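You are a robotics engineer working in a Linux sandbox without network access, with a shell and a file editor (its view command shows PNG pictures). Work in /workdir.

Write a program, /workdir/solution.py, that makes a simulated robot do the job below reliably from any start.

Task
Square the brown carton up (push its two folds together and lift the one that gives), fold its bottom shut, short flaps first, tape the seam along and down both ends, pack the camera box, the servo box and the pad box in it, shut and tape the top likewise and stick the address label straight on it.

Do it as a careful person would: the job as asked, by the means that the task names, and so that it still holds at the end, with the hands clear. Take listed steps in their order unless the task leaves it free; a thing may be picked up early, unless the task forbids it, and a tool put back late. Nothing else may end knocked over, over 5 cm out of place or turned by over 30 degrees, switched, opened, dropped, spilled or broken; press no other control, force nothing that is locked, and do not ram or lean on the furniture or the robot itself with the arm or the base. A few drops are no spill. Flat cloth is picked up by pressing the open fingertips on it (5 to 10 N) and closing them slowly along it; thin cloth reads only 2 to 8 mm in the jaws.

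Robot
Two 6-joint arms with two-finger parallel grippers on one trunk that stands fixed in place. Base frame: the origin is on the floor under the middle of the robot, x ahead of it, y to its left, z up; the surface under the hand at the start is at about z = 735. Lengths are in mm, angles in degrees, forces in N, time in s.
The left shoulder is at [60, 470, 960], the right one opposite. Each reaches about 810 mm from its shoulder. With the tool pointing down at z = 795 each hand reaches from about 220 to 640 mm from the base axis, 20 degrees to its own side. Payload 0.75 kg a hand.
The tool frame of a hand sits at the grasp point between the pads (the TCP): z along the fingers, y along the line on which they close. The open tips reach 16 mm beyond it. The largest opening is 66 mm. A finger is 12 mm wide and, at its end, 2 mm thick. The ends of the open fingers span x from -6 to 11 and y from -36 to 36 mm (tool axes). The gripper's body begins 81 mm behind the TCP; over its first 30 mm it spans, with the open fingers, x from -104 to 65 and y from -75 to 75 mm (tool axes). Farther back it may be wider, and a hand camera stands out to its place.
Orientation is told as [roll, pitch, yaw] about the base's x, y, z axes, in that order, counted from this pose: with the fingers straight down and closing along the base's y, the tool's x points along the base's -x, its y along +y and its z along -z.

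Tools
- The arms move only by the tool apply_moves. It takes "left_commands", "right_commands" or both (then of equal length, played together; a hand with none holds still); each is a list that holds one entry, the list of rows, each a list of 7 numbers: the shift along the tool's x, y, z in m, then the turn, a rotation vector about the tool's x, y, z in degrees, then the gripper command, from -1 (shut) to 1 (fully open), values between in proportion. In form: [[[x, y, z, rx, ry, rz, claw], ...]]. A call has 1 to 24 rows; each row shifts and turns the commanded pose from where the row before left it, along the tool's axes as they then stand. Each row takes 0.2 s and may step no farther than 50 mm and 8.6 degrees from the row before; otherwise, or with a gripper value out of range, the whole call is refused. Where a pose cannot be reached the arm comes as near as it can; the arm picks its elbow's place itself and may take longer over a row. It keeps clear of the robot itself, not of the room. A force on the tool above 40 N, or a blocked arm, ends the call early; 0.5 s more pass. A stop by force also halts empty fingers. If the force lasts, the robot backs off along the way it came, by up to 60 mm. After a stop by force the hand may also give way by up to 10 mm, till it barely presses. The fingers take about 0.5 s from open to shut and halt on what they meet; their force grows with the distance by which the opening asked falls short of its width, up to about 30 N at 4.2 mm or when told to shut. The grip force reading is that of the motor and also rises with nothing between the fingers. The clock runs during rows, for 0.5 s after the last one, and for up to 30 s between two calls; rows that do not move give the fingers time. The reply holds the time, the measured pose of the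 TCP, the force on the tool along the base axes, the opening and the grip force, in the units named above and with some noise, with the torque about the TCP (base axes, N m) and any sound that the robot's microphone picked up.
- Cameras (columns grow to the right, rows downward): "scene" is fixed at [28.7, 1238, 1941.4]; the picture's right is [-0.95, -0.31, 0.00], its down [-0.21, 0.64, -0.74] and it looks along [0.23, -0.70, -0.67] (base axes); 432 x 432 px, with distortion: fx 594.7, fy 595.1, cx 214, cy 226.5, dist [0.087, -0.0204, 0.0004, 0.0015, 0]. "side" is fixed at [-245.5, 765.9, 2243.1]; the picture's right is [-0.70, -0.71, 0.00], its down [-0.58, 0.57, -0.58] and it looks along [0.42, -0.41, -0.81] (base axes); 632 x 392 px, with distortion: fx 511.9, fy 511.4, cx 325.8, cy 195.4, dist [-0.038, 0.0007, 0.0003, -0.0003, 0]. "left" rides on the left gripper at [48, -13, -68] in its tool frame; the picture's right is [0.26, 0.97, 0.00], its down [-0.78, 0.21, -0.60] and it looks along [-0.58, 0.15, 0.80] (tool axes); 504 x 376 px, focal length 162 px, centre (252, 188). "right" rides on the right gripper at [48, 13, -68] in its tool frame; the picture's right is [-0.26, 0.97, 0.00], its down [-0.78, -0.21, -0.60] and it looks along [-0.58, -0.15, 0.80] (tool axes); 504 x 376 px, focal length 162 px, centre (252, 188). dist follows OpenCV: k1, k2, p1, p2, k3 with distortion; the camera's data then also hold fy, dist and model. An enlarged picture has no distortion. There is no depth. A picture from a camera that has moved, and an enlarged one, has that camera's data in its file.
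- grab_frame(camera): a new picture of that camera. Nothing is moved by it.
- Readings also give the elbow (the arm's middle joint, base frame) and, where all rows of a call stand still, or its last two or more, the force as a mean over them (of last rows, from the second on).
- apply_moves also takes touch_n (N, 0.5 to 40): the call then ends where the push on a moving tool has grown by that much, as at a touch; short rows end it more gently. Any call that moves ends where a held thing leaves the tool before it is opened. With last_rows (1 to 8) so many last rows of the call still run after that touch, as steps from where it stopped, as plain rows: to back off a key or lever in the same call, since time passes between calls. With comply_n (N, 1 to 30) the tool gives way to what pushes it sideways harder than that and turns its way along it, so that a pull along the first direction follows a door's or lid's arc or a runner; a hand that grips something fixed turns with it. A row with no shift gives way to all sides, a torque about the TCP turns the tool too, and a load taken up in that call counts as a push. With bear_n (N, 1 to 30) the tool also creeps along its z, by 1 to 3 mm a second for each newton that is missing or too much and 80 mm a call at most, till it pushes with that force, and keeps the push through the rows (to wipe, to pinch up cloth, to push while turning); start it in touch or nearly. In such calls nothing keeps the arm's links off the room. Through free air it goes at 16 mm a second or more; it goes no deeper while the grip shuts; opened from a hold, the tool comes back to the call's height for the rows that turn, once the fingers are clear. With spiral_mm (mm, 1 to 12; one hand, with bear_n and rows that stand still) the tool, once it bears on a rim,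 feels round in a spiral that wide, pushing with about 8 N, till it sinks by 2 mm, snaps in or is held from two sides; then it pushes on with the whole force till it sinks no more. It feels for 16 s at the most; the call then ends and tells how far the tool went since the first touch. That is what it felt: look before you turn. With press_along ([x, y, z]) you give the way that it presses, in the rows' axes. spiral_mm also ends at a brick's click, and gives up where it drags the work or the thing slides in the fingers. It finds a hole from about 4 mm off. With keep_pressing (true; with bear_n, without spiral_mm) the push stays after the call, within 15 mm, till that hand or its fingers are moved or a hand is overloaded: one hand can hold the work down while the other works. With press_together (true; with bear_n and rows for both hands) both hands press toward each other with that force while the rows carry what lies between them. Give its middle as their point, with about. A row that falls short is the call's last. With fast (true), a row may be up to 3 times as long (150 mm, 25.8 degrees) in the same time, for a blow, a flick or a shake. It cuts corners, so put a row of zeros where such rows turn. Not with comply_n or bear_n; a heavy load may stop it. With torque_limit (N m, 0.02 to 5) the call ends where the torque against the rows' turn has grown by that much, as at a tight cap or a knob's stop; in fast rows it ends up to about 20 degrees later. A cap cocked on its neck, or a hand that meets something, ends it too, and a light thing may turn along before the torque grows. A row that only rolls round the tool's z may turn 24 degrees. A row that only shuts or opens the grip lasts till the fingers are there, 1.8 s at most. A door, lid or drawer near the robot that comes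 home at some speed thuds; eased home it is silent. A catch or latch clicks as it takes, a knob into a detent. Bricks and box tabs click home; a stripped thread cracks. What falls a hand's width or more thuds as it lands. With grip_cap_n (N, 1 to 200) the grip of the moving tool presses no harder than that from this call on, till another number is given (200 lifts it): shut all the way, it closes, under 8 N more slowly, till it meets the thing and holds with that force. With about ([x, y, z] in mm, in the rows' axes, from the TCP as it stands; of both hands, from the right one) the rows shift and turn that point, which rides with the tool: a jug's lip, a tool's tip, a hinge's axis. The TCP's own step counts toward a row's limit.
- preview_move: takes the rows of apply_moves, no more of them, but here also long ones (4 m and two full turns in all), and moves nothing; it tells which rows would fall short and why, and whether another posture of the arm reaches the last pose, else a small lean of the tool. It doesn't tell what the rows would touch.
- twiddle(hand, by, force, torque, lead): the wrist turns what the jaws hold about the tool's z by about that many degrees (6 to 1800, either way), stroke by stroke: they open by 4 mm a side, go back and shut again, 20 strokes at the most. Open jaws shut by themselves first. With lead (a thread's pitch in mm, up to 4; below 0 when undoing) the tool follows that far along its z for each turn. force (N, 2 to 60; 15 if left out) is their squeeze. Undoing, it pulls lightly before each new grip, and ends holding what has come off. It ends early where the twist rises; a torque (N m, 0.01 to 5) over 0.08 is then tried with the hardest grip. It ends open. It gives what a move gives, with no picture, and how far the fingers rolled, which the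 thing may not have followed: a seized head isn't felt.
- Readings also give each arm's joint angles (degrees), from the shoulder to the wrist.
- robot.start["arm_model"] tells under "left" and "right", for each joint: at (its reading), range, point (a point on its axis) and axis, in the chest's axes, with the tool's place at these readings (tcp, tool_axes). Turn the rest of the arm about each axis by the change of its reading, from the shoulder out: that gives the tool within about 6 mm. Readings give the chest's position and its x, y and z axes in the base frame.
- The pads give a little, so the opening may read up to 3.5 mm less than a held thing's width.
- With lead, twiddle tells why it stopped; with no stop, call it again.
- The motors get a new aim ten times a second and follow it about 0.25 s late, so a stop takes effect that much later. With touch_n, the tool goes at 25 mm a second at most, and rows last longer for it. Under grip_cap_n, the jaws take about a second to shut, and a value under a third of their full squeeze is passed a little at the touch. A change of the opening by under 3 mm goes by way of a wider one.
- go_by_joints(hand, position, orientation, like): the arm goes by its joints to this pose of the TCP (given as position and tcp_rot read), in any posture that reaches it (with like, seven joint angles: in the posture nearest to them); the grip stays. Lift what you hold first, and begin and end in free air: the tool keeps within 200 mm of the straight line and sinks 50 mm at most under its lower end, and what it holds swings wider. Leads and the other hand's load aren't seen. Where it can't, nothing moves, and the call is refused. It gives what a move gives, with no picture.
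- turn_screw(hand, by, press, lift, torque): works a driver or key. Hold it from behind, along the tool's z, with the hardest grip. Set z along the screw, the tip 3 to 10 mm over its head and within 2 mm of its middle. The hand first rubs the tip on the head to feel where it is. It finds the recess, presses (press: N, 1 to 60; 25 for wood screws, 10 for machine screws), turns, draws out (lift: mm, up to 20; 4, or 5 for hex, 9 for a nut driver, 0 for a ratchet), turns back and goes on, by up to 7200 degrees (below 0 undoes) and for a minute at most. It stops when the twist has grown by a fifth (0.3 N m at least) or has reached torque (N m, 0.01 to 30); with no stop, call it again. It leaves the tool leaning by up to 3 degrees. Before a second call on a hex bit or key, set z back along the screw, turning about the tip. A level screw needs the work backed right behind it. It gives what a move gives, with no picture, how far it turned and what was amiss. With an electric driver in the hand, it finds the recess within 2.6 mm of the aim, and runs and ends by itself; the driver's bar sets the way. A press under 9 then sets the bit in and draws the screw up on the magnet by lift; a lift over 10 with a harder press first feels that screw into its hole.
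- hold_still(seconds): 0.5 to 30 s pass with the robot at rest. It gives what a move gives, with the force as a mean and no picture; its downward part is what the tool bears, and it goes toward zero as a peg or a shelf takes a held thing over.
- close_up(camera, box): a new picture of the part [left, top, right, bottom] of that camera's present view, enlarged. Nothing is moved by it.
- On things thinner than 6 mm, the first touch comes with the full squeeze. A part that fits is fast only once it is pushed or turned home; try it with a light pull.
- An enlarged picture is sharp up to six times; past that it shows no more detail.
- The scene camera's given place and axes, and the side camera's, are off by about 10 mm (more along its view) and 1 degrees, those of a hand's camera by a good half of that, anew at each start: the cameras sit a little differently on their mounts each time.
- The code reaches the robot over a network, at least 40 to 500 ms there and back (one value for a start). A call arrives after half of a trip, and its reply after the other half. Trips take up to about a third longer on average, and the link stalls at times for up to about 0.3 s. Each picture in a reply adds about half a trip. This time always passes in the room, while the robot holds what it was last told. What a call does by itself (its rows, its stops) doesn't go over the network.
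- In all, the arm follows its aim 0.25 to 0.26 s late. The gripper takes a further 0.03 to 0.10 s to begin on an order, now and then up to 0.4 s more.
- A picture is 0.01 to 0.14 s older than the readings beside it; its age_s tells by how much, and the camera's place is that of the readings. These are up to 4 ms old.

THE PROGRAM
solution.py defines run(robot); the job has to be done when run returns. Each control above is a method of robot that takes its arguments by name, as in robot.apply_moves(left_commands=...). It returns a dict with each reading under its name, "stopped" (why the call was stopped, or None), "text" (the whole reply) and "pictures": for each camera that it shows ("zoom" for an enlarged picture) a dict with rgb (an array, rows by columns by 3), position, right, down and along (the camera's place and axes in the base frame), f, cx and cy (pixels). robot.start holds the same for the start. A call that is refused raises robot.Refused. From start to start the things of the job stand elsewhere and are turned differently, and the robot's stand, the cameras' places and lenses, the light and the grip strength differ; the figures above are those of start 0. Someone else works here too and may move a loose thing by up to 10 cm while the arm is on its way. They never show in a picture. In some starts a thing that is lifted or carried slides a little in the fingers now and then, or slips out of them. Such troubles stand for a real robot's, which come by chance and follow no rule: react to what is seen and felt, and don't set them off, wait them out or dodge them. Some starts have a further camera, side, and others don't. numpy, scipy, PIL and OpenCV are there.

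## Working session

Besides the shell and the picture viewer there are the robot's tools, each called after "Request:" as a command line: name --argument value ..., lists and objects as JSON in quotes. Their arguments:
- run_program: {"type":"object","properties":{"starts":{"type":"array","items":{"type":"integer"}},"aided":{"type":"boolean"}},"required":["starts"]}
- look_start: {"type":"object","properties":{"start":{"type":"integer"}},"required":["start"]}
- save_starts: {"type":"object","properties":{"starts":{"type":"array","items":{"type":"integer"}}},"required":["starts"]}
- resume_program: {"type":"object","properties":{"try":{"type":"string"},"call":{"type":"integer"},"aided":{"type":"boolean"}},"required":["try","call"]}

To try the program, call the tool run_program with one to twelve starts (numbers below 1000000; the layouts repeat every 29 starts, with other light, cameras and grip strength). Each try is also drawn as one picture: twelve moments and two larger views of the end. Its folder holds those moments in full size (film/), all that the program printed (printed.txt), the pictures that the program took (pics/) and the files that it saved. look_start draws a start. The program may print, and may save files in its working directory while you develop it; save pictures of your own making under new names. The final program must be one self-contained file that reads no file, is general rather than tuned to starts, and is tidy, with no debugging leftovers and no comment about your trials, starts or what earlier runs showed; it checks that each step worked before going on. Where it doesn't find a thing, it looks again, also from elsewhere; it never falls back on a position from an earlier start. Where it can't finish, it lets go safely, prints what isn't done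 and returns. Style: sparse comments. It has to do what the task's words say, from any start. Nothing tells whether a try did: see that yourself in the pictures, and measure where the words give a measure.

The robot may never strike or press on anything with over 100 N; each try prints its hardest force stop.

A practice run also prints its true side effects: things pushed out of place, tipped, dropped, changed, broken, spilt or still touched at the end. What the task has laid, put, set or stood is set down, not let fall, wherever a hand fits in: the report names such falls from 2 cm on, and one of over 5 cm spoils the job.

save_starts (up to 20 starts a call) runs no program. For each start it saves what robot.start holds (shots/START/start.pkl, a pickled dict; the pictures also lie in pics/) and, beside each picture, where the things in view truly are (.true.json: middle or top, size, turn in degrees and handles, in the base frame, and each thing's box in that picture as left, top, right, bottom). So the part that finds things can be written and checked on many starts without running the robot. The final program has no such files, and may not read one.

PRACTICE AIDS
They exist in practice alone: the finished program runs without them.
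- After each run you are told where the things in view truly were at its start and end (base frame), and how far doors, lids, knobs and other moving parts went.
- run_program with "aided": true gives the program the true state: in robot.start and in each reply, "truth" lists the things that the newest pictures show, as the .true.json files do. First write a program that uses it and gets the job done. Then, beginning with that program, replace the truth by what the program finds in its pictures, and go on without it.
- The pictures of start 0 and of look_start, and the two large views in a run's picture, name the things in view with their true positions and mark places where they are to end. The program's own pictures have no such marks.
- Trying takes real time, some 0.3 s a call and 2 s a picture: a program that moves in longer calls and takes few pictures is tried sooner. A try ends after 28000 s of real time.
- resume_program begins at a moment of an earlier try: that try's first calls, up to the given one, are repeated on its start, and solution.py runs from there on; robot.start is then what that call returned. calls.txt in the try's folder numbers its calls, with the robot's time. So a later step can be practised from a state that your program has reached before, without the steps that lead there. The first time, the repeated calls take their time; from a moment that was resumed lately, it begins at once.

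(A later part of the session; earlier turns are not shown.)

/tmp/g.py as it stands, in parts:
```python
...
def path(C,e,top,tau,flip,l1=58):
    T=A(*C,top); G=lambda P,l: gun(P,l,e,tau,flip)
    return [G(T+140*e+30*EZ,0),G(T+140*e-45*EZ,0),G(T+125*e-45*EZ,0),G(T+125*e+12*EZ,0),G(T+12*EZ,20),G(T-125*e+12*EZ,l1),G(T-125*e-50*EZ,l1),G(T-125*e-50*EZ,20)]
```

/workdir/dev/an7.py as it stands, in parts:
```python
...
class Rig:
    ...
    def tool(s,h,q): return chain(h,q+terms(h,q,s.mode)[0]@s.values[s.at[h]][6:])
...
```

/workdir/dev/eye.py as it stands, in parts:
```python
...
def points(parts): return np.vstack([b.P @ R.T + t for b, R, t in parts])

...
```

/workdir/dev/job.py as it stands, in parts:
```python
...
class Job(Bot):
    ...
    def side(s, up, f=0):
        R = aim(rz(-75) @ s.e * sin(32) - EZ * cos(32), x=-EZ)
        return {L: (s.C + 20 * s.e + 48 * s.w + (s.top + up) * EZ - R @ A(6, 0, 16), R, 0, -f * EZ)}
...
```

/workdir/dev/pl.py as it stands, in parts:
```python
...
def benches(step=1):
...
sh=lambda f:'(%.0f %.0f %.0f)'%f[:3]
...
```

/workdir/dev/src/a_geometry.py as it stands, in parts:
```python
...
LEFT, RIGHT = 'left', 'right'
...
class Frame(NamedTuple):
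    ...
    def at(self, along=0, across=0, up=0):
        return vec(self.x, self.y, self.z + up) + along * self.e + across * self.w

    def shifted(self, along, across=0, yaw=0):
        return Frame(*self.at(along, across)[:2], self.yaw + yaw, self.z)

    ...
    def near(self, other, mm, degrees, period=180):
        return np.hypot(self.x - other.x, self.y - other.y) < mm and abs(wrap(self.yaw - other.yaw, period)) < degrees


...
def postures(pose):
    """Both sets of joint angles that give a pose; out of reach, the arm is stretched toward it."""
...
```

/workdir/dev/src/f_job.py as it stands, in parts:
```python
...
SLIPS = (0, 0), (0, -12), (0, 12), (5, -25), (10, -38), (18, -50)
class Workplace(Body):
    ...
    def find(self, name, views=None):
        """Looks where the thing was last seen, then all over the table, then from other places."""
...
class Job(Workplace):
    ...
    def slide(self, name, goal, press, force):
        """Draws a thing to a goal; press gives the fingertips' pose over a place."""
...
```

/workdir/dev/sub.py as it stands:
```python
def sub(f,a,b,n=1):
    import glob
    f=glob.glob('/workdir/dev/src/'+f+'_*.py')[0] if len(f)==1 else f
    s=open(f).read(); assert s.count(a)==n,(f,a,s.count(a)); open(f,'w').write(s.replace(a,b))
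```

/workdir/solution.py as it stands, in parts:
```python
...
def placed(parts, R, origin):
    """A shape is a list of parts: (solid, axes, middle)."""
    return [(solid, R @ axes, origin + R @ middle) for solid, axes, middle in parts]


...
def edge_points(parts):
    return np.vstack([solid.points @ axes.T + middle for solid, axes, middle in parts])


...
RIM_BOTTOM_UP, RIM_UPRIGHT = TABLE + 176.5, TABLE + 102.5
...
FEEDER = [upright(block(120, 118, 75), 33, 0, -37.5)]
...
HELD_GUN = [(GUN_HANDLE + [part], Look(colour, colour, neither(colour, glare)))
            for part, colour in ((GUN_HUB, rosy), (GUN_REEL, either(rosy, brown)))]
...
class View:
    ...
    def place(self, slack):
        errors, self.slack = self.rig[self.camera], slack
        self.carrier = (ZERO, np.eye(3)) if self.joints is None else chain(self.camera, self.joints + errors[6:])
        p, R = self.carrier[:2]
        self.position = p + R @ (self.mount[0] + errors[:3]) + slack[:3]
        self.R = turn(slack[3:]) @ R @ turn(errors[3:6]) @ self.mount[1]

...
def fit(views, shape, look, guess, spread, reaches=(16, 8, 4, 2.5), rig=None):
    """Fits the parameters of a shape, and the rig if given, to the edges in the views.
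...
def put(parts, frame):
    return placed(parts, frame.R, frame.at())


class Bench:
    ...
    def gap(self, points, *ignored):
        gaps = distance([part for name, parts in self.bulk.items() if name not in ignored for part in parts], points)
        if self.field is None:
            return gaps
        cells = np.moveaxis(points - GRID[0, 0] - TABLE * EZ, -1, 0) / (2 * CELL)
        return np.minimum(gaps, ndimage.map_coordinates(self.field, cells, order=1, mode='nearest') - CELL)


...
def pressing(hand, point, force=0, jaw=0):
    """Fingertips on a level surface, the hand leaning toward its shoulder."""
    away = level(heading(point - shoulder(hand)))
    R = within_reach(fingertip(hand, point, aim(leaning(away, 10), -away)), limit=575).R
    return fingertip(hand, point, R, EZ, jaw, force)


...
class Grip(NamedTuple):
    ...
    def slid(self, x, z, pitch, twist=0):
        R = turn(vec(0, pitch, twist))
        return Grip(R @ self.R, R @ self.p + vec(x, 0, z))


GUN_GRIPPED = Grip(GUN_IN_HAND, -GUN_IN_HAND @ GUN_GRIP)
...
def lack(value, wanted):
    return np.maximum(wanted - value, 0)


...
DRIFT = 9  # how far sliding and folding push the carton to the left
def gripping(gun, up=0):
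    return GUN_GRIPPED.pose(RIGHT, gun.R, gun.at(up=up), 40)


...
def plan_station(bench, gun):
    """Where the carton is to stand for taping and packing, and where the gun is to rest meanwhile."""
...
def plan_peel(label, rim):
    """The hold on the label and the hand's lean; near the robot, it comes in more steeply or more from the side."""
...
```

```bash
cd /workdir; cat dev/b.sh; grep -n "def gun_grip" -A48 dev/src/f_job.py; grep -n "class GunRests" -A60 dev/src/e_plan.py
```

```text
#!/bin/bash
# b.sh LAST RETRY [run-folder-prefix step]   (dev build)   |   b.sh final
cd /workdir
if [ "$1" = final ]; then cat dev/src/[a-g]_*.py > solution.py; python3 -m py_compile solution.py && echo built final; exit; fi
R=None
if [ -n "$3" ]; then F=$(ls /workdir/runs/$3*/ck_$(printf %02d $4).pkl | head -1); R="'$F'"; python3 -c "import pickle;print('resume at call',pickle.load(open('$F','rb'))['_n'])"; fi
cat dev/src/[a-f]_*.py dev/hook.py > solution.py
echo "LAST, RETRY, RESUME = $1, $2, $R" >> solution.py
python3 -m py_compile solution.py && echo built $R
if [ -f dev/extra.py ]; then cat dev/extra.py >> solution.py; fi
163:    def gun_grip(self):
164-        """The grip on the gun, which may have slid and tilted in the fingers."""
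165-        self.check_hold(RIGHT)
166-        (name, grip), view, tool = self.held[RIGHT], self.view(RIGHT), self.pose(RIGHT)
167-        fits = [fit([view], lambda x: placed(placed(parts, *grip.slid(*x)), tool.R, tool.p), look,
168-                    (along, 0, pitch, 0), (6, 3, 6, 1), (12, 8, 4, 2, 1))
169-                for (parts, look), (along, pitch) in product(HELD_GUN, SLIPS)]
170-        x, support = max(fits, key=lambda f: f[1][0] - .003 * abs(f[0][2]))
171-        if support[0] > .35 and np.abs(x[:3]).max() > 1.2:
172-            grip = grip.slid(*x[:3])
173-        self.held[RIGHT], self.arms[RIGHT].contact = (name, grip), grip.p + grip.R @ GUN_ROLLER
174-        return grip
175-
176-
177-class Job(Workplace):
178-    def __init__(self, robot):
179-        super().__init__(robot)
180-        self.station = self.gun_home = self.gun_rest = None
181-        self.overfold = 134
182-
183-    def attempt(self, step, *arguments):
184-        for tries_left in (2, 1, 0):
185-            try:
186-                return step(*arguments)
187-            except Trouble as trouble:
188-                self.let_go()
189-                if not tries_left:
190-                    raise
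191-                print(f'Trying the step again, as {trouble}.')
192-            if self.carton:
193-                with suppress(Trouble):
194-                    self.review()
195-
196-    def let_go(self):
197-        """Backs both hands off, sets down what they hold and parks them."""
198-        actions = self.back_off, self.set_down, self.set_down, self.release, self.rest
199-        for hand, action in [*product(self.held, [self.ease_off]), *product(SIDE, actions)]:
200-            with suppress(Trouble):
201-                action(hand)
202-
203-    def ease_off(self, hand):
204-        now = self.arms[hand].goal
205-        self.go(now.moved(-np.clip(2 * now.push, -12, 12)), speed=40)
206-
207-    def back_off(self, hand):
208-        if hand not in self.held:
209-            now = self.arms[hand].goal
210-            self.go(within_reach(now.moved(45 * EZ - 25 * now.R[:, 2])), speed=80)
211-
28:class GunRests:
29-    """Places for the gun: where it lies, or shifted and turned from there."""
30-
31-    def __init__(self, bench, gun, shifts, extra_cost):
32-        self.places, self.costs, self.points = [], [], []
33-        for far, way, yaw in [(0, 0, 0), *product(shifts, range(-150, -29, 15), (0, -10, 10))]:
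34-            place = Frame(*(gun.at() + far * level(way))[:2], gun.yaw + yaw, gun.z)
35-            points = np.vstack([hand_points(gripping(place)), edge_points(put(GUN_BODY, place))])
36-            crowding = lack(bench.gap(points, 'carton', 'tape gun', *BOXES).min(), 9) + lack(place.x, bench.edge + 40)
37-            self.places.append(place)
38-            self.points.append(points)
39-            self.costs.append((far > 0) * (4 + .15 * far + .1 * abs(yaw) + crowding ** 2) + extra_cost(place, far))
40-
41-    def beside(self, rim, height):
42-        """The lowest cost, and its place, beside a carton that rises so far above this rim."""
43-        carton = put([upright(block(LONG + 2 * CARD, SHORT + 2 * CARD, 300, 100), 0, 0, height - 150)], rim)
44-        costs = self.costs + 2 * lack(distance(carton, np.array(self.points)).min(1), 15)
45-        return costs.min(), self.places[costs.argmin()]
46-
47-
48-def last_rests(bench, home):
49-    """Where the gun may be left in the end: no farther than 5 cm from where it lay at first, if that can be."""
50-    return GunRests(bench, home, (18, 30, 42, 60), lambda place, far: .1 * overload(gripping(place)) + 30 * (far > 45))
51-
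52-
53-def plan_station(bench, gun):
54-    """Where the carton is to stand for taping and packing, and where the gun is to rest meanwhile."""
55-    rests = GunRests(bench, gun, (20, 36, 60, 85, 290, 330, 370), lambda place, far: overload(gripping(place)))
56-    returns, plans = last_rests(bench, gun), []
57-    for x, y, slant in product(range(385, 446, 10), range(-70, 21, 10), (-3, -.5, 2)):
58-        rim = Frame(x, y, heading(vec(x, y, 0) - shoulder(RIGHT)) - 90 + slant, RIM_UPRIGHT)
59-        near_end, far_end = rolling(rim, GUN_GRIPPED, *NEAR_END), rolling(rim, GUN_GRIPPED, *FAR_END)
60-        swept = np.vstack([carried_points(far_end, GUN_GRIPPED, GUN_BODY), hand_points(far_end)])
61-        cost, rest = rests.beside(rim, 114)
62-        cost += (overload(near_end, far_end, limit=10.15) + .5 * returns.beside(rim, CARD)[0]
63-                 + .25 * overreach([Pose(LEFT, rim.at(31, 10, -60), DOWN)], 594) + 4 * lack(x, bench.edge + 72)
64-                 + lack(bench.gap(swept, 'carton', 'tape gun', *BOXES).min(), 15)
65-                 + .01 * abs(x - 400) + .1 * abs(slant))
66-        plans.append((cost, rim.shifted(0, -DRIFT)._replace(z=RIM_BOTTOM_UP), rest))
67-    return min(plans)[1:]
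68-
69-
70-def remoteness(name, gun, limit=10.45):
71-    """A cost for a gun that lies too far off to be lifted or, if it has fallen over, to be stood on its nose."""
72-    nose = norm((gun.at(GUN_NOSE[0]) - shoulder(RIGHT))[:2])
73-    return overload(gripping(gun), limit=limit) + (name in LIES) * lack(450, nose)
74-
75-
76-def plan_haul(bench, name, gun, carton):
77-    """The next stage of the way to the nearest place that the gun can be drawn to and lifted from."""
78-    plans, inward = [], heading(shoulder(RIGHT) - gun.at())
79-    hollow = put([upright(block(LONG, SHORT, 400, 100), 0, 0, 0)], carton)
80-    for far, way, twist in product(range(40, 341, 20), range(-48, 49, 8), [0] if name in LIES else range(-50, 51, 25)):
81-        place = Frame(*(gun.at() + far * level(inward + way))[:2], gun.yaw + twist, gun.z)
82-        swept = [edge_points(put(GUN_BODY, gun.toward(place, t))) for t in (.25, .5, .75, 1)]
83-        room = vec(*[min(bench.gap(points, name).min(), distance(hollow, points).min())
84-                     for points in (hand_points(gripping(place)), *swept)])
85-        cost = remoteness(name, place, 10.3) + 2 * lack(room, 12).sum() + .05 * far + .1 * abs(twist)
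86-        plans.append((cost, gun.toward(place, min(1, 150 / far))))
87-    return min(plans)[1]
88-
```

```bash
cd /workdir; grep -n "def plan_peel" -A50 dev/src/*.py; grep -n "def take_label" -A75 dev/src/*.py; grep -n "def slide" -A45 dev/src/*.py; grep -n "def gap" -A22 dev/src/*.py; grep -n "def pressing" -A14 dev/src/*.py; grep -n "plan_peel" dev/src/*.py
```

```text
dev/src/e_plan.py:167:def plan_peel(label, rim):
dev/src/e_plan.py-168-    """The hold on the label and the hand's lean; near the robot, it comes in more steeply or more from the side."""
dev/src/e_plan.py-169-    plans = []
dev/src/e_plan.py-170-    for (aside, lean), roll in product(((40, 58), (40, 48), (55, 58), (55, 48), (70, 58), (76, 54)), (0, 180)):
dev/src/e_plan.py-171-        way = peeling(label, (aside, roll), lean)
dev/src/e_plan.py-172-        room = distance(STAND + RIGHT_BASE, np.vstack([hand_points(pose) for pose in way])).min()
dev/src/e_plan.py-173-        ease, _ = easiest_posture(way + laying(rim, (aside, roll)))
dev/src/e_plan.py-174-        plans.append((lack(room, 2) + .5 * lack(ease, 15) + .4 * aside - .6 * lean, (aside, roll), lean))
dev/src/e_plan.py-175-    return min(plans)[1:]
dev/src/e_plan.py-176-
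dev/src/e_plan.py-177-
dev/src/f_job.py:838:    def take_label(self):
dev/src/f_job.py-839-        """Peels the label off its feeder by its free edge."""
dev/src/f_job.py-840-        hold, lean = plan_peel(self.find('label'), self.carton)
dev/src/f_job.py-841-        label = self.come_near('label', lambda label: peeling(label, hold, lean) + laying(self.carton, hold))
dev/src/f_job.py-842-        _, before, pinch, *away = peeling(label, hold, lean)
dev/src/f_job.py-843-        self.go(before)
dev/src/f_job.py-844-        self.trim(RIGHT)
dev/src/f_job.py-845-        self.go(pinch, speed=40)
dev/src/f_job.py-846-        self.jaws(RIGHT, 0)
dev/src/f_job.py-847-        self.go(*away[:2], speed=40)
dev/src/f_job.py-848-        self.held[RIGHT] = 'label', hold
dev/src/f_job.py-849-        self.go(away[2])
dev/src/f_job.py-850-        self.swing(RIGHT, follow(self.arms[RIGHT].q, waypoints([away[2], laying(self.carton, hold)[0]]))[-1])
dev/src/f_job.py-851-        if self.spot('label', self.look(label.at(), 150, [RIGHT]), label):
dev/src/f_job.py-852-            self.forget_load(RIGHT)
dev/src/f_job.py-853-            raise Trouble('the label has stayed on its feeder')
dev/src/f_job.py-854-
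dev/src/f_job.py-855-    def lay_label(self):
dev/src/f_job.py-856-        """Lays the label down, the far edge first, and pins it while the fingers come away from its glue."""
dev/src/f_job.py-857-        rim, pin = self.carton, (LABEL_SEAT[0] + 34, LABEL_SEAT[1] + 8)
dev/src/f_job.py-858-        way = laying(rim, self.held[RIGHT][1])
dev/src/f_job.py-859-        self.forget_load(RIGHT)
dev/src/f_job.py-860-        self.go(way[1])
dev/src/f_job.py-861-        self.go(*way[2:6], speed=30)
dev/src/f_job.py-862-        self.approach(dabbing(rim, pin[0] + 20, 40, 60), dabbing(rim, *pin, 0))
dev/src/f_job.py-863-        self.go(dabbing(rim, *pin, 14), speed=100)
dev/src/f_job.py-864-        self.go(dabbing(rim, *pin, 2), dabbing(rim, *pin, -1, 13), speed=40)
dev/src/f_job.py-865-        self.go(*way[6:-1], speed=30)
dev/src/f_job.py-866-        self.go(way[-1], speed=80)
dev/src/f_job.py-867-        self.go(dabbing(rim, *pin, 14), dabbing(rim, pin[0] + 20, 40, 60), speed=80)
dev/src/f_job.py-868-        self.rest()
dev/src/f_job.py-869-
dev/src/f_job.py-870-    def label_on(self, rim):
dev/src/f_job.py-871-        """The label's place along and across the carton's top and its skew; None if it is not there."""
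dev/src/f_job.py-872-        top, views = rim.raised(CARD), self.look(rim.at(), 170)
dev/src/f_job.py-873-        fits = [fit(views, lambda x: put(LABEL, top.shifted(*x)), LABEL_LOOK, (along, LABEL_SEAT[1], 0), (15, 10, 8),
dev/src/f_job.py-874-                    (24, 12, 6, 3)) for along in LABEL_SEAT[0] + vec(0, -30, 30)]
dev/src/f_job.py-875-        x, support = max(fits, key=lambda f: f[1].sum())
dev/src/f_job.py-876-        return x if support.max() > .45 else None
dev/src/f_job.py-877-
dev/src/f_job.py-878-    def stick_label(self):
dev/src/f_job.py-879-        rim = self.locate(SHUT)
dev/src/f_job.py-880-        if self.label_on(rim) is None:
dev/src/f_job.py-881-            self.take_label()
dev/src/f_job.py-882-            self.lay_label()
dev/src/f_job.py-883-            rim = self.locate(SHUT)
dev/src/f_job.py-884-        place = self.label_on(rim)
dev/src/f_job.py-885-        if place is not None:
dev/src/f_job.py-886-            spots = [place[:2] + (along, across) for along in (42, 21, 0, -21, -42) for across in (0, 27, -27)]
dev/src/f_job.py-887-            self.approach(dabbing(rim, *spots[0], 70), *[dabbing(rim, *spot, 0) for spot in spots[2::6]])
dev/src/f_job.py-888-            self.dab(rim, *spots)
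dev/src/f_job.py-889-            self.go(self.arms[LEFT].goal.moved(15 * EZ), dabbing(rim, 30, 60, 80))
dev/src/f_job.py-890-            self.rest(LEFT)
dev/src/f_job.py-891-            place = self.label_on(self.locate(SHUT))
dev/src/f_job.py-892-        if place is None or abs(place[2]) > 6:
dev/src/f_job.py-893-            raise Trouble('the label does not lie straight on the top')
dev/src/f_job.py-894-
dev/src/f_job.py-895-    def dab(self, rim, *spots):
dev/src/f_job.py-896-        """Presses each spot, and stays on the last."""
dev/src/f_job.py-897-        stroke = (12, 0), (2, 0), (-1, 8), (-1, 8), (2, 0), (12, 0)
dev/src/f_job.py-898-        legs = [dabbing(rim, *spot, *at) for spot, at in product(spots, stroke)]
dev/src/f_job.py-899-        self.go(self.arms[LEFT].goal.moved(12 * EZ), *legs[:-2], speed=50)
dev/src/f_job.py-900-
dev/src/f_job.py-901-    def steps(self):
dev/src/f_job.py-902-        return [('survey the bench', self.survey),
dev/src/f_job.py-903-                ('make room for the carton', self.nudge_gun),
dev/src/f_job.py-904-                ('lay the carton ready', self.make_room),
dev/src/f_job.py-905-                ('square the carton', self.square),
dev/src/f_job.py-906-                ('stand it bottom up', self.stand_up),
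dev/src/f_job.py-907-                ('fold the short bottom flaps', self.fold_short_flaps),
dev/src/f_job.py-908-                ('move it beside the gun', self.go_to_station),
dev/src/f_job.py-909-                ('fold the long bottom flaps', self.fold_long_flaps),
dev/src/f_job.py-910-                ('tape the bottom', self.tape, False),
dev/src/f_job.py-911-                ('turn it upright', self.turn_over),
dev/src/f_job.py-912-                ('line it up', self.go_to_station),
dev/src/f_job.py-913-                ('open the top', self.spread_long_flaps),
dev/src/f_job.py:289:    def slide(self, name, goal, press, force):
dev/src/f_job.py-290-        """Draws a thing to a goal; press gives the fingertips' pose over a place."""
dev/src/f_job.py-291-        place = self.places[name]
dev/src/f_job.py-292-        self.approach(press(place, 60), press(place, 0), press(goal, 0))
dev/src/f_job.py-293-        if self.find(name).near(place, 8, 10):
dev/src/f_job.py-294-            self.go(press(place, 8))
dev/src/f_job.py-295-            self.go(press(place, 1), press(place, -1, force), speed=30)
dev/src/f_job.py-296-            self.go(press(goal, -1, force), speed=60)
dev/src/f_job.py-297-            self.go(press(goal, 3), press(goal, 70), speed=80)
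dev/src/f_job.py-298-            self.note(name, goal)
dev/src/f_job.py-299-            self.jaws(KINDS[name].hand, 66)
dev/src/f_job.py-300-            self.find(name)
dev/src/f_job.py-301-
dev/src/f_job.py:302:    def slide_box(self, name, keep_out=()):
dev/src/f_job.py-303-        """Draws a box out of the way and into reach, with the fingertips on its top."""
dev/src/f_job.py-304-        top = BOXES[name][2] / 2
dev/src/f_job.py-305-
dev/src/f_job.py-306-        def press(place, up, force=0):
dev/src/f_job.py-307-            return pressing(LEFT, place.at(up=top + up) - 7 * way, force, 26)
dev/src/f_job.py-308-
dev/src/f_job.py-309-        for _ in range(5):
dev/src/f_job.py-310-            place = self.places[name]
dev/src/f_job.py-311-            goal = plan_box(self.bench, name, place, self.station, keep_out)
dev/src/f_job.py-312-            if goal.near(place, 1, 1):
dev/src/f_job.py-313-                return
dev/src/f_job.py-314-            way = unit(goal.at() - place.at())
dev/src/f_job.py-315-            self.slide(name, goal, press, 4)
dev/src/f_job.py-316-
dev/src/f_job.py-317-    def make_room(self):
dev/src/f_job.py-318-        """Moves the boxes and the flat carton to where the work needs them."""
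dev/src/f_job.py-319-        for _ in range(4):
dev/src/f_job.py-320-            flat = self.places['carton']
dev/src/f_job.py-321-            goal = plan_flat(self.bench, flat)
dev/src/f_job.py-322-            hands = [part for pose in squaring_poses(goal) for part in placed(GRIPPER + FINGERS, pose.R, pose.p)]
dev/src/f_job.py-323-            for name in sorted(BOXES, key=lambda name: -self.places[name].y):
dev/src/f_job.py-324-                self.slide_box(name, flat_sweep(flat, goal) + hands)
dev/src/f_job.py-325-            if flat.near(goal, 10, 4):
dev/src/f_job.py-326-                break
dev/src/f_job.py-327-            self.approach_both(dragging(flat, 70), dragging(flat, 0), dragging(goal, 0))
dev/src/f_job.py-328-            if self.find('carton').near(flat, 10, 4):
dev/src/f_job.py-329-                self.go(dragging(flat, 12))
dev/src/f_job.py-330-                self.go(dragging(flat, 2), dragging(flat, -1, 6), speed=30)
dev/src/f_job.py-331-                self.go(*[dragging(flat.toward(goal, t), -1, 6) for t in (.25, .5, .75, 1)], speed=60)
dev/src/f_job.py-332-                self.go(dragging(goal, 3), dragging(goal, 80), speed=80)
dev/src/f_job.py-333-                self.note('carton', goal)
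dev/src/f_job.py-334-            self.rest()
dev/src/f_job.py-335-            self.find('carton')
dev/src/f_job.py-336-        self.carton = self.places['carton']
dev/src/f_job.py-337-
dev/src/f_job.py-338-    # Making the carton up
dev/src/f_job.py-339-
dev/src/f_job.py-340-    def pry(self, hand, squeeze):
dev/src/f_job.py-341-        """Pushes the folds together and, if the one on this hand's side gives, lifts it."""
dev/src/f_job.py-342-        self.make_room()
dev/src/f_job.py-343-        flat, stop = self.carton if hand == RIGHT else self.carton.shifted(SHORT, 0, 180), OTHER[hand]
dev/src/f_job.py-344-        apart = [stopping(flat, stop, 0, -18), lifting(flat, hand, 2.5).moved(30 * flat.e)]
dev/src/f_job.py-345-        above = [pose.moved(55 * EZ) for pose in apart]
dev/src/f_job.py-346-        opening = [[stopping(flat, stop, 0, squeeze), lifting(flat, hand, angle)] for angle in (2.5, *range(5, 41, 5))]
dev/src/f_job.py-347-        rise = [[stopping(flat, stop, angle), lifting(flat, hand, angle)] for angle in range(45, 96, 5)]
dev/src/d_poses.py:62:    def gap(self, points, *ignored):
dev/src/d_poses.py-63-        gaps = distance([part for name, parts in self.bulk.items() if name not in ignored for part in parts], points)
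dev/src/d_poses.py-64-        if self.field is None:
dev/src/d_poses.py-65-            return gaps
dev/src/d_poses.py-66-        cells = np.moveaxis(points - GRID[0, 0] - TABLE * EZ, -1, 0) / (2 * CELL)
dev/src/d_poses.py-67-        return np.minimum(gaps, ndimage.map_coordinates(self.field, cells, order=1, mode='nearest') - CELL)
dev/src/d_poses.py-68-
dev/src/d_poses.py-69-
dev/src/d_poses.py-70-# ---------------------------------------------------------------- poses
dev/src/d_poses.py-71-
dev/src/d_poses.py-72-def resting(hand):
dev/src/d_poses.py-73-    return Pose(hand, vec(330, 320 * SIDE[hand], 1040), aim(vec(.05, -.76 * SIDE[hand], -.65), -EX))
dev/src/d_poses.py-74-
dev/src/d_poses.py-75-
dev/src/d_poses.py-76-def lookout(hand, x=340, y=340):
dev/src/d_poses.py-77-    return Pose(hand, vec(x, y * SIDE[hand], 1020), aim(leaning(EX, 15), -EX))
dev/src/d_poses.py-78-
dev/src/d_poses.py-79-
dev/src/d_poses.py-80-def inspecting(rim):
dev/src/d_poses.py-81-    """The right hand where it sees the carton's top and far end."""
dev/src/d_poses.py-82-    p = rim.at(215, -150, 130)
dev/src/d_poses.py-83-    return Pose(RIGHT, p, aim(rim.at(80, 0, -40) - p, -EX))
dev/src/d_poses.py-84-
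dev/src/d_poses.py:102:def pressing(hand, point, force=0, jaw=0):
dev/src/d_poses.py-103-    """Fingertips on a level surface, the hand leaning toward its shoulder."""
dev/src/d_poses.py-104-    away = level(heading(point - shoulder(hand)))
dev/src/d_poses.py-105-    R = within_reach(fingertip(hand, point, aim(leaning(away, 10), -away)), limit=575).R
dev/src/d_poses.py-106-    return fingertip(hand, point, R, EZ, jaw, force)
dev/src/d_poses.py-107-
dev/src/d_poses.py-108-
dev/src/d_poses.py-109-def dragging(flat, up, force=0):
dev/src/d_poses.py-110-    return [pressing(LEFT, flat.at(-60, 0, 9 + up), force), pressing(RIGHT, flat.at(190, 0, 12.5 + up), force)]
dev/src/d_poses.py-111-
dev/src/d_poses.py-112-
dev/src/d_poses.py-113-def stopping(flat, hand, angle, inward=0, climb=30):
dev/src/d_poses.py-114-    """The fingertip that keeps the carton from sliding; it climbs as the wall next to it rises."""
dev/src/d_poses.py-115-    share = np.clip((angle - 40) / 45, 0, 1)
dev/src/d_poses.py-116-    R = aim(leaning(flat.e, 25 + 18 * share), -flat.w * SIDE[hand])
dev/src/e_plan.py:167:def plan_peel(label, rim):
dev/src/f_job.py:840:        hold, lean = plan_peel(self.find('label'), self.carton)
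```

```bash
cd /workdir; grep -n "FEEDER\|^LABEL\|'label'" dev/src/*.py | head -40; grep -n "def peeling" -A22 dev/src/d_poses.py; grep -n "def postures" -A28 dev/src/*.py; grep -n "^SLIPS\|^GUN_GRIPPED\|def lack\|def wrap" -A2 dev/src/*.py; grep -n "def nudge_gun" -A22 dev/src/f_job.py; grep -n "def come_near" -A18 dev/src/f_job.py;  grep -n "def approach(" -A22 dev/src/*.py; cat dev/pl.py | head -30; ls runs | tail -12
```

```text
dev/src/b_vision.py:92:LABEL = [upright(block(100, 76, .3, 5), 0, 0, 0)]
dev/src/b_vision.py:93:FEEDER = [upright(block(120, 118, 75), 33, 0, -37.5)]
dev/src/b_vision.py:184:LABEL_LOOK = Look(white, white, neither(white))
dev/src/d_poses.py:33:         'label': Kind([LABEL], FEEDER, LABEL_HEIGHT, LABEL_LOOK, range(-90, 90, 10), RIGHT),
dev/src/d_poses.py:290:LABEL_SEAT = 0, -32
dev/src/f_job.py:217:        if name == 'label':
dev/src/f_job.py:271:        for name in 'tape gun', 'label', *BOXES:
dev/src/f_job.py:840:        hold, lean = plan_peel(self.find('label'), self.carton)
dev/src/f_job.py:841:        label = self.come_near('label', lambda label: peeling(label, hold, lean) + laying(self.carton, hold))
dev/src/f_job.py:848:        self.held[RIGHT] = 'label', hold
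dev/src/f_job.py:851:        if self.spot('label', self.look(label.at(), 150, [RIGHT]), label):
307:def peeling(label, hold, lean):
308-    places = (-62, 70, lean, 26), (-62, 0, lean), (-40, 0, lean), (-56, 12, lean), (-58, 60, lean), (-45, 130, lean)
309-    return [label_pinch(label, hold, *at) for at in places]
310-
311-
312-def laying(rim, hold):
313-    return [label_pinch(label_seat(rim), hold, *at) for at in LAYING]
314-
315-
316-def dabbing(rim, along, across, up, force=0):
317-    point = on_top(rim, along, across, up)
318-    R = within_reach(fingertip(LEFT, point, aim(leaning(level(rim.yaw - 60), 34), -EZ)), limit=580).R
319-    return fingertip(LEFT, point, R, EZ, 0, force)
320-
321-
dev/src/a_geometry.py:177:def postures(pose):
dev/src/a_geometry.py-178-    """Both sets of joint angles that give a pose; out of reach, the arm is stretched toward it."""
dev/src/a_geometry.py-179-    mirror, reach, upper = -SIDE[pose.hand], wrist_reach(pose), norm(UPPER_ARM)
dev/src/a_geometry.py-180-    out, yaw = norm(reach[:2]), heading(reach)
dev/src/a_geometry.py-181-    corner = (upper ** 2 + reach @ reach - FOREARM ** 2) / (2 * upper * norm(reach))
dev/src/a_geometry.py-182-    lean = heading((reach[2], out)) - np.degrees(np.arccos(np.clip(corner, -1, 1)))
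dev/src/a_geometry.py-183-    slope = lean + wrap(heading((reach[2] - upper * cos(lean), out - upper * sin(lean))) - lean)
dev/src/a_geometry.py-184-    lift = lean - heading(UPPER_ARM[::-2])
dev/src/a_geometry.py-185-    M = (turn(yaw * EZ) @ turn((slope - 90) * EY)).T @ pose.R @ FLANGE.T
dev/src/a_geometry.py-186-    twist, roll = heading((-M[2, 0], M[1, 0])), heading(M[0, :0:-1])
dev/src/a_geometry.py-187-    bend = np.degrees(np.arccos(np.clip(M[0, 0], -1, 1)))
dev/src/a_geometry.py-188-    return [vec(mirror * yaw, lift, slope - lift, mirror * wrap(twist + flip), sign * bend, mirror * wrap(roll + flip))
dev/src/a_geometry.py-189-            for flip, sign in ((0, 1), (180, -1))]
dev/src/a_geometry.py-190-
dev/src/a_geometry.py-191-
dev/src/a_geometry.py-192-def inverse(pose, near):
dev/src/a_geometry.py-193-    options = postures(pose)
dev/src/a_geometry.py-194-    for q in options:
dev/src/a_geometry.py-195-        q[3:] = near[3:] + wrap(q[3:] - near[3:])
dev/src/a_geometry.py-196-    return min(options, key=lambda q: np.abs(q - near).sum())
dev/src/a_geometry.py-197-
dev/src/a_geometry.py-198-
dev/src/a_geometry.py-199-def headroom(q):
dev/src/a_geometry.py-200-    return min((q - LOWEST).min(), (HIGHEST - q).min())
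dev/src/a_geometry.py-201-
dev/src/a_geometry.py-202-
dev/src/a_geometry.py-203-def waypoints(path):
dev/src/a_geometry.py-204-    steps = [path[0]]
dev/src/a_geometry.py-205-    for a, b in zip(path, path[1:]):
dev/src/a_geometry.py:55:def wrap(angle, period=360):
dev/src/a_geometry.py-56-    return (angle + period / 2) % period - period / 2
dev/src/a_geometry.py-57-
--
dev/src/d_poses.py:223:GUN_GRIPPED = Grip(GUN_IN_HAND, -GUN_IN_HAND @ GUN_GRIP)
dev/src/d_poses.py-224-GUN_WEIGHT = 4.2
dev/src/d_poses.py-225-# The roller's stations: along the carton, above its top, and the gun's lean.
--
dev/src/e_plan.py:3:def lack(value, wanted):
dev/src/e_plan.py-4-    return np.maximum(wanted - value, 0)
dev/src/e_plan.py-5-
--
dev/src/f_job.py:6:SLIPS = (0, 0), (0, -12), (0, 12), (5, -25), (10, -38), (18, -50)
dev/src/f_job.py-7-
dev/src/f_job.py-8-
277:    def nudge_gun(self):
278-        self.fetch_gun()
279-        if self.places['tape gun'].near(self.gun_rest, 10, 6, 360):
280-            return
281-        if self.grip_gun().near(self.gun_rest, 100, 30, 360):
282-            self.go(self.arms[RIGHT].goal.moved(20 * EZ), gripping(self.gun_rest, 20).opened(0), speed=50)
283-        else:
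284-            self.go(self.arms[RIGHT].goal.moved(180 * EZ))
285-            self.swing(RIGHT, postures(gripping(self.gun_rest, 180))[0])
286-        self.put_gun()
287-        self.approach(lookout(RIGHT))
288-
289-    def slide(self, name, goal, press, force):
290-        """Draws a thing to a goal; press gives the fingertips' pose over a place."""
291-        place = self.places[name]
292-        self.approach(press(place, 60), press(place, 0), press(goal, 0))
293-        if self.find(name).near(place, 8, 10):
294-            self.go(press(place, 8))
295-            self.go(press(place, 1), press(place, -1, force), speed=30)
296-            self.go(press(goal, -1, force), speed=60)
297-            self.go(press(goal, 3), press(goal, 70), speed=80)
298-            self.note(name, goal)
299-            self.jaws(KINDS[name].hand, 66)
92:    def come_near(self, name, path_to):
93-        """Hovers at a thing till it is seen to be still there; path_to gives the hand's poses for a place."""
94-        for _ in range(4):
95-            place = self.places[name]
96-            path = path_to(place)
97-            self.approach(*path)
98-            if self.find(name).near(place, 10, 8) and norm(self.arms[path[0].hand].goal.p - path[0].p) < 5:
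99-                return self.places[name]
100-        raise Trouble(f'the {name} does not stay put')
101-
102-    def fit_carton(self, shape, guesses, spread, height):
103-        """The best fit from the guesses at the carton's state, of which the first is the likeliest."""
104-        place, near = self.carton[:3], self.carton._replace(z=height).at()
105-        for strayed in False, True:
106-            if strayed:
107-                self.approach_both([lookout(hand, 300, 440) for hand in SIDE])
108-            views = self.look(near, 300)
109-            if strayed:
110-                around = norm(GRID - near * (1, 1, 0), axis=-1) < 160
dev/src/f_job.py:18:    def approach(self, *path):
dev/src/f_job.py-19-        """Brings a hand to the first pose of a path, in the posture that suits all of it."""
dev/src/f_job.py-20-        hand, jaw = path[0].hand, 66 if path[0].jaw is None else path[0].jaw
dev/src/f_job.py-21-        if hand in self.held:
dev/src/f_job.py-22-            raise Trouble(f'the {hand} hand is not free')
dev/src/f_job.py-23-        if jaw < self.arms[hand].jaw:
dev/src/f_job.py-24-            self.jaws(hand, jaw)
dev/src/f_job.py-25-        self.travel(hand, easiest_posture(path)[1], self.bench.gap)
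dev/src/f_job.py-26-        if jaw > self.arms[hand].jaw:
dev/src/f_job.py-27-            self.jaws(hand, jaw)
dev/src/f_job.py-28-
dev/src/f_job.py-29-    def approach_both(self, *legs):
dev/src/f_job.py-30-        for path in zip(*legs):
dev/src/f_job.py-31-            self.approach(*path)
dev/src/f_job.py-32-
dev/src/f_job.py-33-    def rest(self, *hands):
dev/src/f_job.py-34-        for hand in hands or SIDE:
dev/src/f_job.py-35-            self.approach(resting(hand))
dev/src/f_job.py-36-
dev/src/f_job.py-37-    def note(self, name, place):
dev/src/f_job.py-38-        self.places[name] = place
dev/src/f_job.py-39-        self.bench.bulk[name] = put(KINDS[name].bulk, place)
dev/src/f_job.py-40-        return place
import sys,glob,pickle,time
sys.path.insert(0,'/tmp')
open('/tmp/sol.py','w').write(''.join(open(f).read() for f in sorted(glob.glob('/workdir/dev/src/[a-g]_*.py'))))
from sol import *
import sol
np.set_printoptions(precision=2,suppress=True,linewidth=200)
def load(pose):
    q = postures(pose)[0]
    p, R, axes, pivots = chain(RIGHT, q)
    return 6.3 * levers(RIGHT, q)[1] + torques(axes, pivots, p + 60 * R[:, 0], -GUN_WEIGHT * EZ)[1]
def benches(step=1):
    out={}
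    for f in sorted(glob.glob('/workdir/runs/*/ck_%02d.pkl'%step)):
        s=int(f.split('start')[1].split('/')[0])%29
        out[s]=f
    for s,f in sorted(out.items()):
        try:
            ck=pickle.load(open(f,'rb')); b=ck['_bench']; B=Bench(); B.field,B.edge=b[:2]; B.bulk={}
            for k,parts in b[2].items():
                B.bulk[k]=[]
                for d,R,t in parts: o=Solid.__new__(Solid); vars(o).update(d); B.bulk[k].append((o,R,t))
            yield s,B,{k:Frame(*v[1:]) for k,v in ck['places'].items()}
        except Exception as e: print(s,f,repr(e))
sh=lambda f:'(%.0f %.0f %.0f)'%f[:3]
if __name__=='__main__':
  for s,B,P in benches():
    t=time.time(); st,rest=plan_station(B,P['tape gun']); t=time.time()-t
    low=st.shifted(0,DRIFT)._replace(z=RIM_UPRIGHT)
    print(s,'edge',B.edge,'gun',sh(P['tape gun']),'label',sh(P['label']),'-> st',sh(st),'rest',sh(rest),'far %.2f near %.2f rest %.2f'%(load(rolling(low,GUN_GRIPPED,*FAR_END)),load(rolling(low,GUN_GRIPPED,*NEAR_END)),load(gripping(rest))),'gap %.0f'%B.gap(np.vstack([hand_points(gripping(rest)), edge_points(put(GUN_BODY, rest))]),'carton','tape gun',*BOXES).min(),'%.1fs'%t)
    B.bulk['carton']=standing_carton(vec(*low[:3],90,*SHUT),low.z); r=last_rests(B,P['tape gun']).beside(low,CARD)[1]; pts=np.vstack([hand_points(gripping(r)), edge_points(put(GUN_BODY, r))])
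117_start19
117_start23
118_start24
118_start25
118_start26
118_start27
118_start28
118_start29
118_start30
118_start35
118_start37
118_start38
```

```bash
cd /workdir; cp -r dev/src dev/src_bak_0022; cp solution.py dev/solution_run118.py; cat > /tmp/fix.py <<'EOF'
import sys; sys.path.insert(0,'dev')
from sub import sub
sub('f', """        fits = [fit([view], lambda x: placed(placed(parts, *grip.slid(*x)), tool.R, tool.p), look,
                    (along, 0, pitch, 0), (6, 3, 6, 1), (12, 8, 4, 2, 1))
                for (parts, look), (along, pitch) in product(HELD_GUN, SLIPS)]
        x, support = max(fits, key=lambda f: f[1][0] - .003 * abs(f[0][2]))
        if support[0] > .35 and np.abs(x[:3]).max() > 1.2:
            grip = grip.slid(*x[:3])
""", """        for guess in grip, GUN_GRIPPED:
            fits = [fit([view], lambda x: placed(placed(parts, *guess.slid(*x)), tool.R, tool.p), look,
                        (along, 0, pitch, 0), (6, 3, 6, 1), (12, 8, 4, 2, 1))
                    for (parts, look), (along, pitch) in product(HELD_GUN, SLIPS)]
            x, support = max(fits, key=lambda f: f[1][0] - .003 * abs(f[0][2]))
            if support[0] > .35:
                grip = guess.slid(*x[:3]) if np.abs(x[:3]).max() > 1.2 else guess
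                break
""")
sub('e', """            self.places.append(place)
            self.points.append(points)
            self.costs.append((far > 0) * (4 + .15 * far + .1 * abs(yaw) + crowding ** 2) + extra_cost(place, far))
""", """            twist = lack(postures(gripping(place))[0][5] % 360, 192)
            self.places.append(place)
            self.points.append(points)
            self.costs.append((far > 0) * (4 + .15 * far + .1 * abs(yaw) + crowding ** 2 + 10 * twist)
                              + extra_cost(place, far))
""")
sub('e', '''    """The hold on the label and the hand's lean; near the robot, it comes in more steeply or more from the side."""''',
 '''    """A cost, the hold on the label and the hand's lean; near the robot, it comes in more steeply or from the side."""''')
sub('e', """.4 * aside - .6 * lean, (aside, roll), lean))
    return min(plans)[1:]
""", """.4 * aside - .6 * lean, (aside, roll), lean))
    return min(plans)
""")
sub('f', '''    def take_label(self):
        """Peels the label off its feeder by its free edge."""
        hold, lean = plan_peel(self.find('label'), self.carton)
''', '''    def nudge_feeder(self):
        """Draws a feeder that stands too near the robot a little way out, with the fingertips behind the label."""
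        def press(place, up, force=0):
            return pressing(RIGHT, place.at(68, 0, up), force)

        goal = self.feeder_home._replace(x=self.feeder_home.x + 36)
        room = self.bench.gap(edge_points(put(FEEDER, goal)), 'label').min()
        if room > 0 and self.places['label'].near(self.feeder_home, 8, 10):
            self.slide('label', goal, press, 20)

    def take_label(self):
        """Peels the label off its feeder by its free edge."""
        if plan_peel(self.find('label'), self.carton)[0] > 10:
            self.feeder_home = self.feeder_home or self.places['label']
            self.nudge_feeder()
        _, hold, lean = plan_peel(self.places['label'], self.carton)
''')
sub('f', "self.station = self.gun_home = self.gun_rest = None", "self.station = self.gun_home = self.gun_rest = self.feeder_home = None")
EOF
python3 /tmp/fix.py; awk 'length>120' dev/src/*.py; grep -n "^class Frame" -A32 dev/src/a_geometry.py; grep -n "def edge_points" -A8 dev/src/*.py; grep -n "def find" -A28 dev/src/f_job.py | head -60; ls runs/118_start26 runs/118_start38 | head -30; grep -n "label" runs/118_start26/printed.txt | head
cat > /tmp/t.py <<'EOF'
import sys;sys.path.insert(0,'dev')
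from pl import *
for s,B,P in benches():
    st,rest=plan_station(B,P['tape gun']); low=st.shifted(0,DRIFT)._replace(z=RIM_UPRIGHT)
    L=P['label']; c=plan_peel(L,low); goal=L._replace(x=L.x+36)
    print(s,'gun',sh(P['tape gun']),'rest',sh(rest),'roll %.0f'%postures(gripping(rest))[0][5],'label',sh(L),'cost %.0f'%c[0],'after %.0f'%plan_peel(goal,low)[0],'room %.0f'%B.gap(edge_points(put(FEEDER, goal)), 'label').min(),flush=True)
EOF
timeout 60 python3 /tmp/t.py
```

```text
77:class Frame(NamedTuple):
78-    """A level frame with the axes e (along) and w (across, to the left of e)."""
79-    x: float
80-    y: float
81-    yaw: float
82-    z: float = TABLE
83-
84-    @property
85-    def e(self):
86-        return level(self.yaw)
87-
88-    @property
89-    def w(self):
90-        return level(self.yaw + 90)
91-
92-    @property
93-    def R(self):
94-        return turn(self.yaw * EZ)
95-
96-    def at(self, along=0, across=0, up=0):
97-        return vec(self.x, self.y, self.z + up) + along * self.e + across * self.w
98-
99-    def shifted(self, along, across=0, yaw=0):
100-        return Frame(*self.at(along, across)[:2], self.yaw + yaw, self.z)
101-
102-    def raised(self, up):
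103-        return self._replace(z=self.z + up)
104-
105-    def toward(self, other, share):
106-        return Frame(*(vec(*self) + share * (vec(*other) - vec(*self))))
107-
108-    def near(self, other, mm, degrees, period=180):
109-        return np.hypot(self.x - other.x, self.y - other.y) < mm and abs(wrap(self.yaw - other.yaw, period)) < degrees
dev/src/b_vision.py:43:def edge_points(parts):
dev/src/b_vision.py-44-    return np.vstack([solid.points @ axes.T + middle for solid, axes, middle in parts])
dev/src/b_vision.py-45-
dev/src/b_vision.py-46-
dev/src/b_vision.py-47-def distance(parts, points):
dev/src/b_vision.py-48-    return np.min([solid.distance((points - middle) @ axes) for solid, axes, middle in parts], 0)
dev/src/b_vision.py-49-
dev/src/b_vision.py-50-
dev/src/b_vision.py-51-CARD, FLAP, LONG, SHORT = 3.5, 76, 220, 150
79:    def find(self, name, views=None):
80-        """Looks where the thing was last seen, then all over the table, then from other places."""
81-        hand, known = KINDS[name].hand, self.places.get(name)
82-        place = known and self.spot(name, self.look(known.at(), 320 if name == 'carton' else 190, [hand]), known)
83-        place = place or self.spot(name, views or self.look(MIDDLE, 750, [hand]))
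84-        for x, y in (340, 340), (300, 500), (440, 200), (300, 150), (480, 440):
85-            if not place:
86-                self.approach(lookout(hand, x, y))
87-                place = self.spot(name, self.look(MIDDLE, 750, [hand]))
88-        if not place:
89-            raise Trouble(f'the {name} is nowhere to be seen')
90-        return self.note(name, place)
91-
92-    def come_near(self, name, path_to):
93-        """Hovers at a thing till it is seen to be still there; path_to gives the hand's poses for a place."""
94-        for _ in range(4):
95-            place = self.places[name]
96-            path = path_to(place)
97-            self.approach(*path)
98-            if self.find(name).near(place, 10, 8) and norm(self.arms[path[0].hand].goal.p - path[0].p) < 5:
99-                return self.places[name]
100-        raise Trouble(f'the {name} does not stay put')
101-
102-    def fit_carton(self, shape, guesses, spread, height):
103-        """The best fit from the guesses at the carton's state, of which the first is the likeliest."""
104-        place, near = self.carton[:3], self.carton._replace(z=height).at()
105-        for strayed in False, True:
106-            if strayed:
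107-                self.approach_both([lookout(hand, 300, 440) for hand in SIDE])
runs/118_start26:
calls.txt
film
film.png
pics
printed.txt
solution.py

runs/118_start38:
calls.txt
film
film.png
pics
printed.txt
solution.py
3:Stopped, as the right hand is held back. Not done: stick the label on.
0 gun (435 -273 -5) rest (435 -273 -5) roll -146 label (496 -444 -9) cost -19 after -19 room -5
1 gun (515 -129 6) rest (533 -160 -4) roll -142 label (415 -287 2) cost -13 after -19 room -5
2 gun (478 -207 7) rest (478 -207 7) roll -155 label (501 -429 26) cost -19 after -19 room 68
3 gun (482 -276 4) rest (482 -276 4) roll -160 label (374 -463 19) cost -19 after -19 room 68
4 gun (547 -182 3) rest (542 -201 -7) roll -143 label (503 -331 1) cost -19 after -19 room 31
5 gun (455 -257 7) rest (455 -257 7) roll -159 label (328 -450 9) cost -3 after -13 room 22
6 gun (543 -192 2) rest (548 -211 -8) roll -143 label (497 -341 -0) cost -19 after -19 room 31
7 gun (503 -241 8) rest (503 -241 8) roll -161 label (398 -413 2) cost -14 after -19 room 72
8 gun (536 -233 -8) rest (536 -233 -8) roll -145 label (490 -415 13) cost -19 after -19 room 30
9 gun (529 -138 -10) rest (538 -173 -10) roll -137 label (453 -330 11) cost -19 after -19 room -5
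10 gun (444 -183 2) rest (434 -200 2) roll -145 label (403 -333 0) cost -13 after -19 room 32
11 gun (417 -205 8) rest (417 -225 -2) roll -142 label (477 -414 -24) cost -19 after -19 room 76
12 gun (462 -250 8) rest (462 -250 8) roll -160 label (447 -426 -12) cost -13 after -19 room 50
13 gun (493 -285 2) rest (493 -285 2) roll -159 label (448 -433 -0) cost -19 after -19 room 30
14 gun (442 -238 2) rest (442 -238 2) roll -150 label (400 -386 -0) cost -13 after -19 room 29
```

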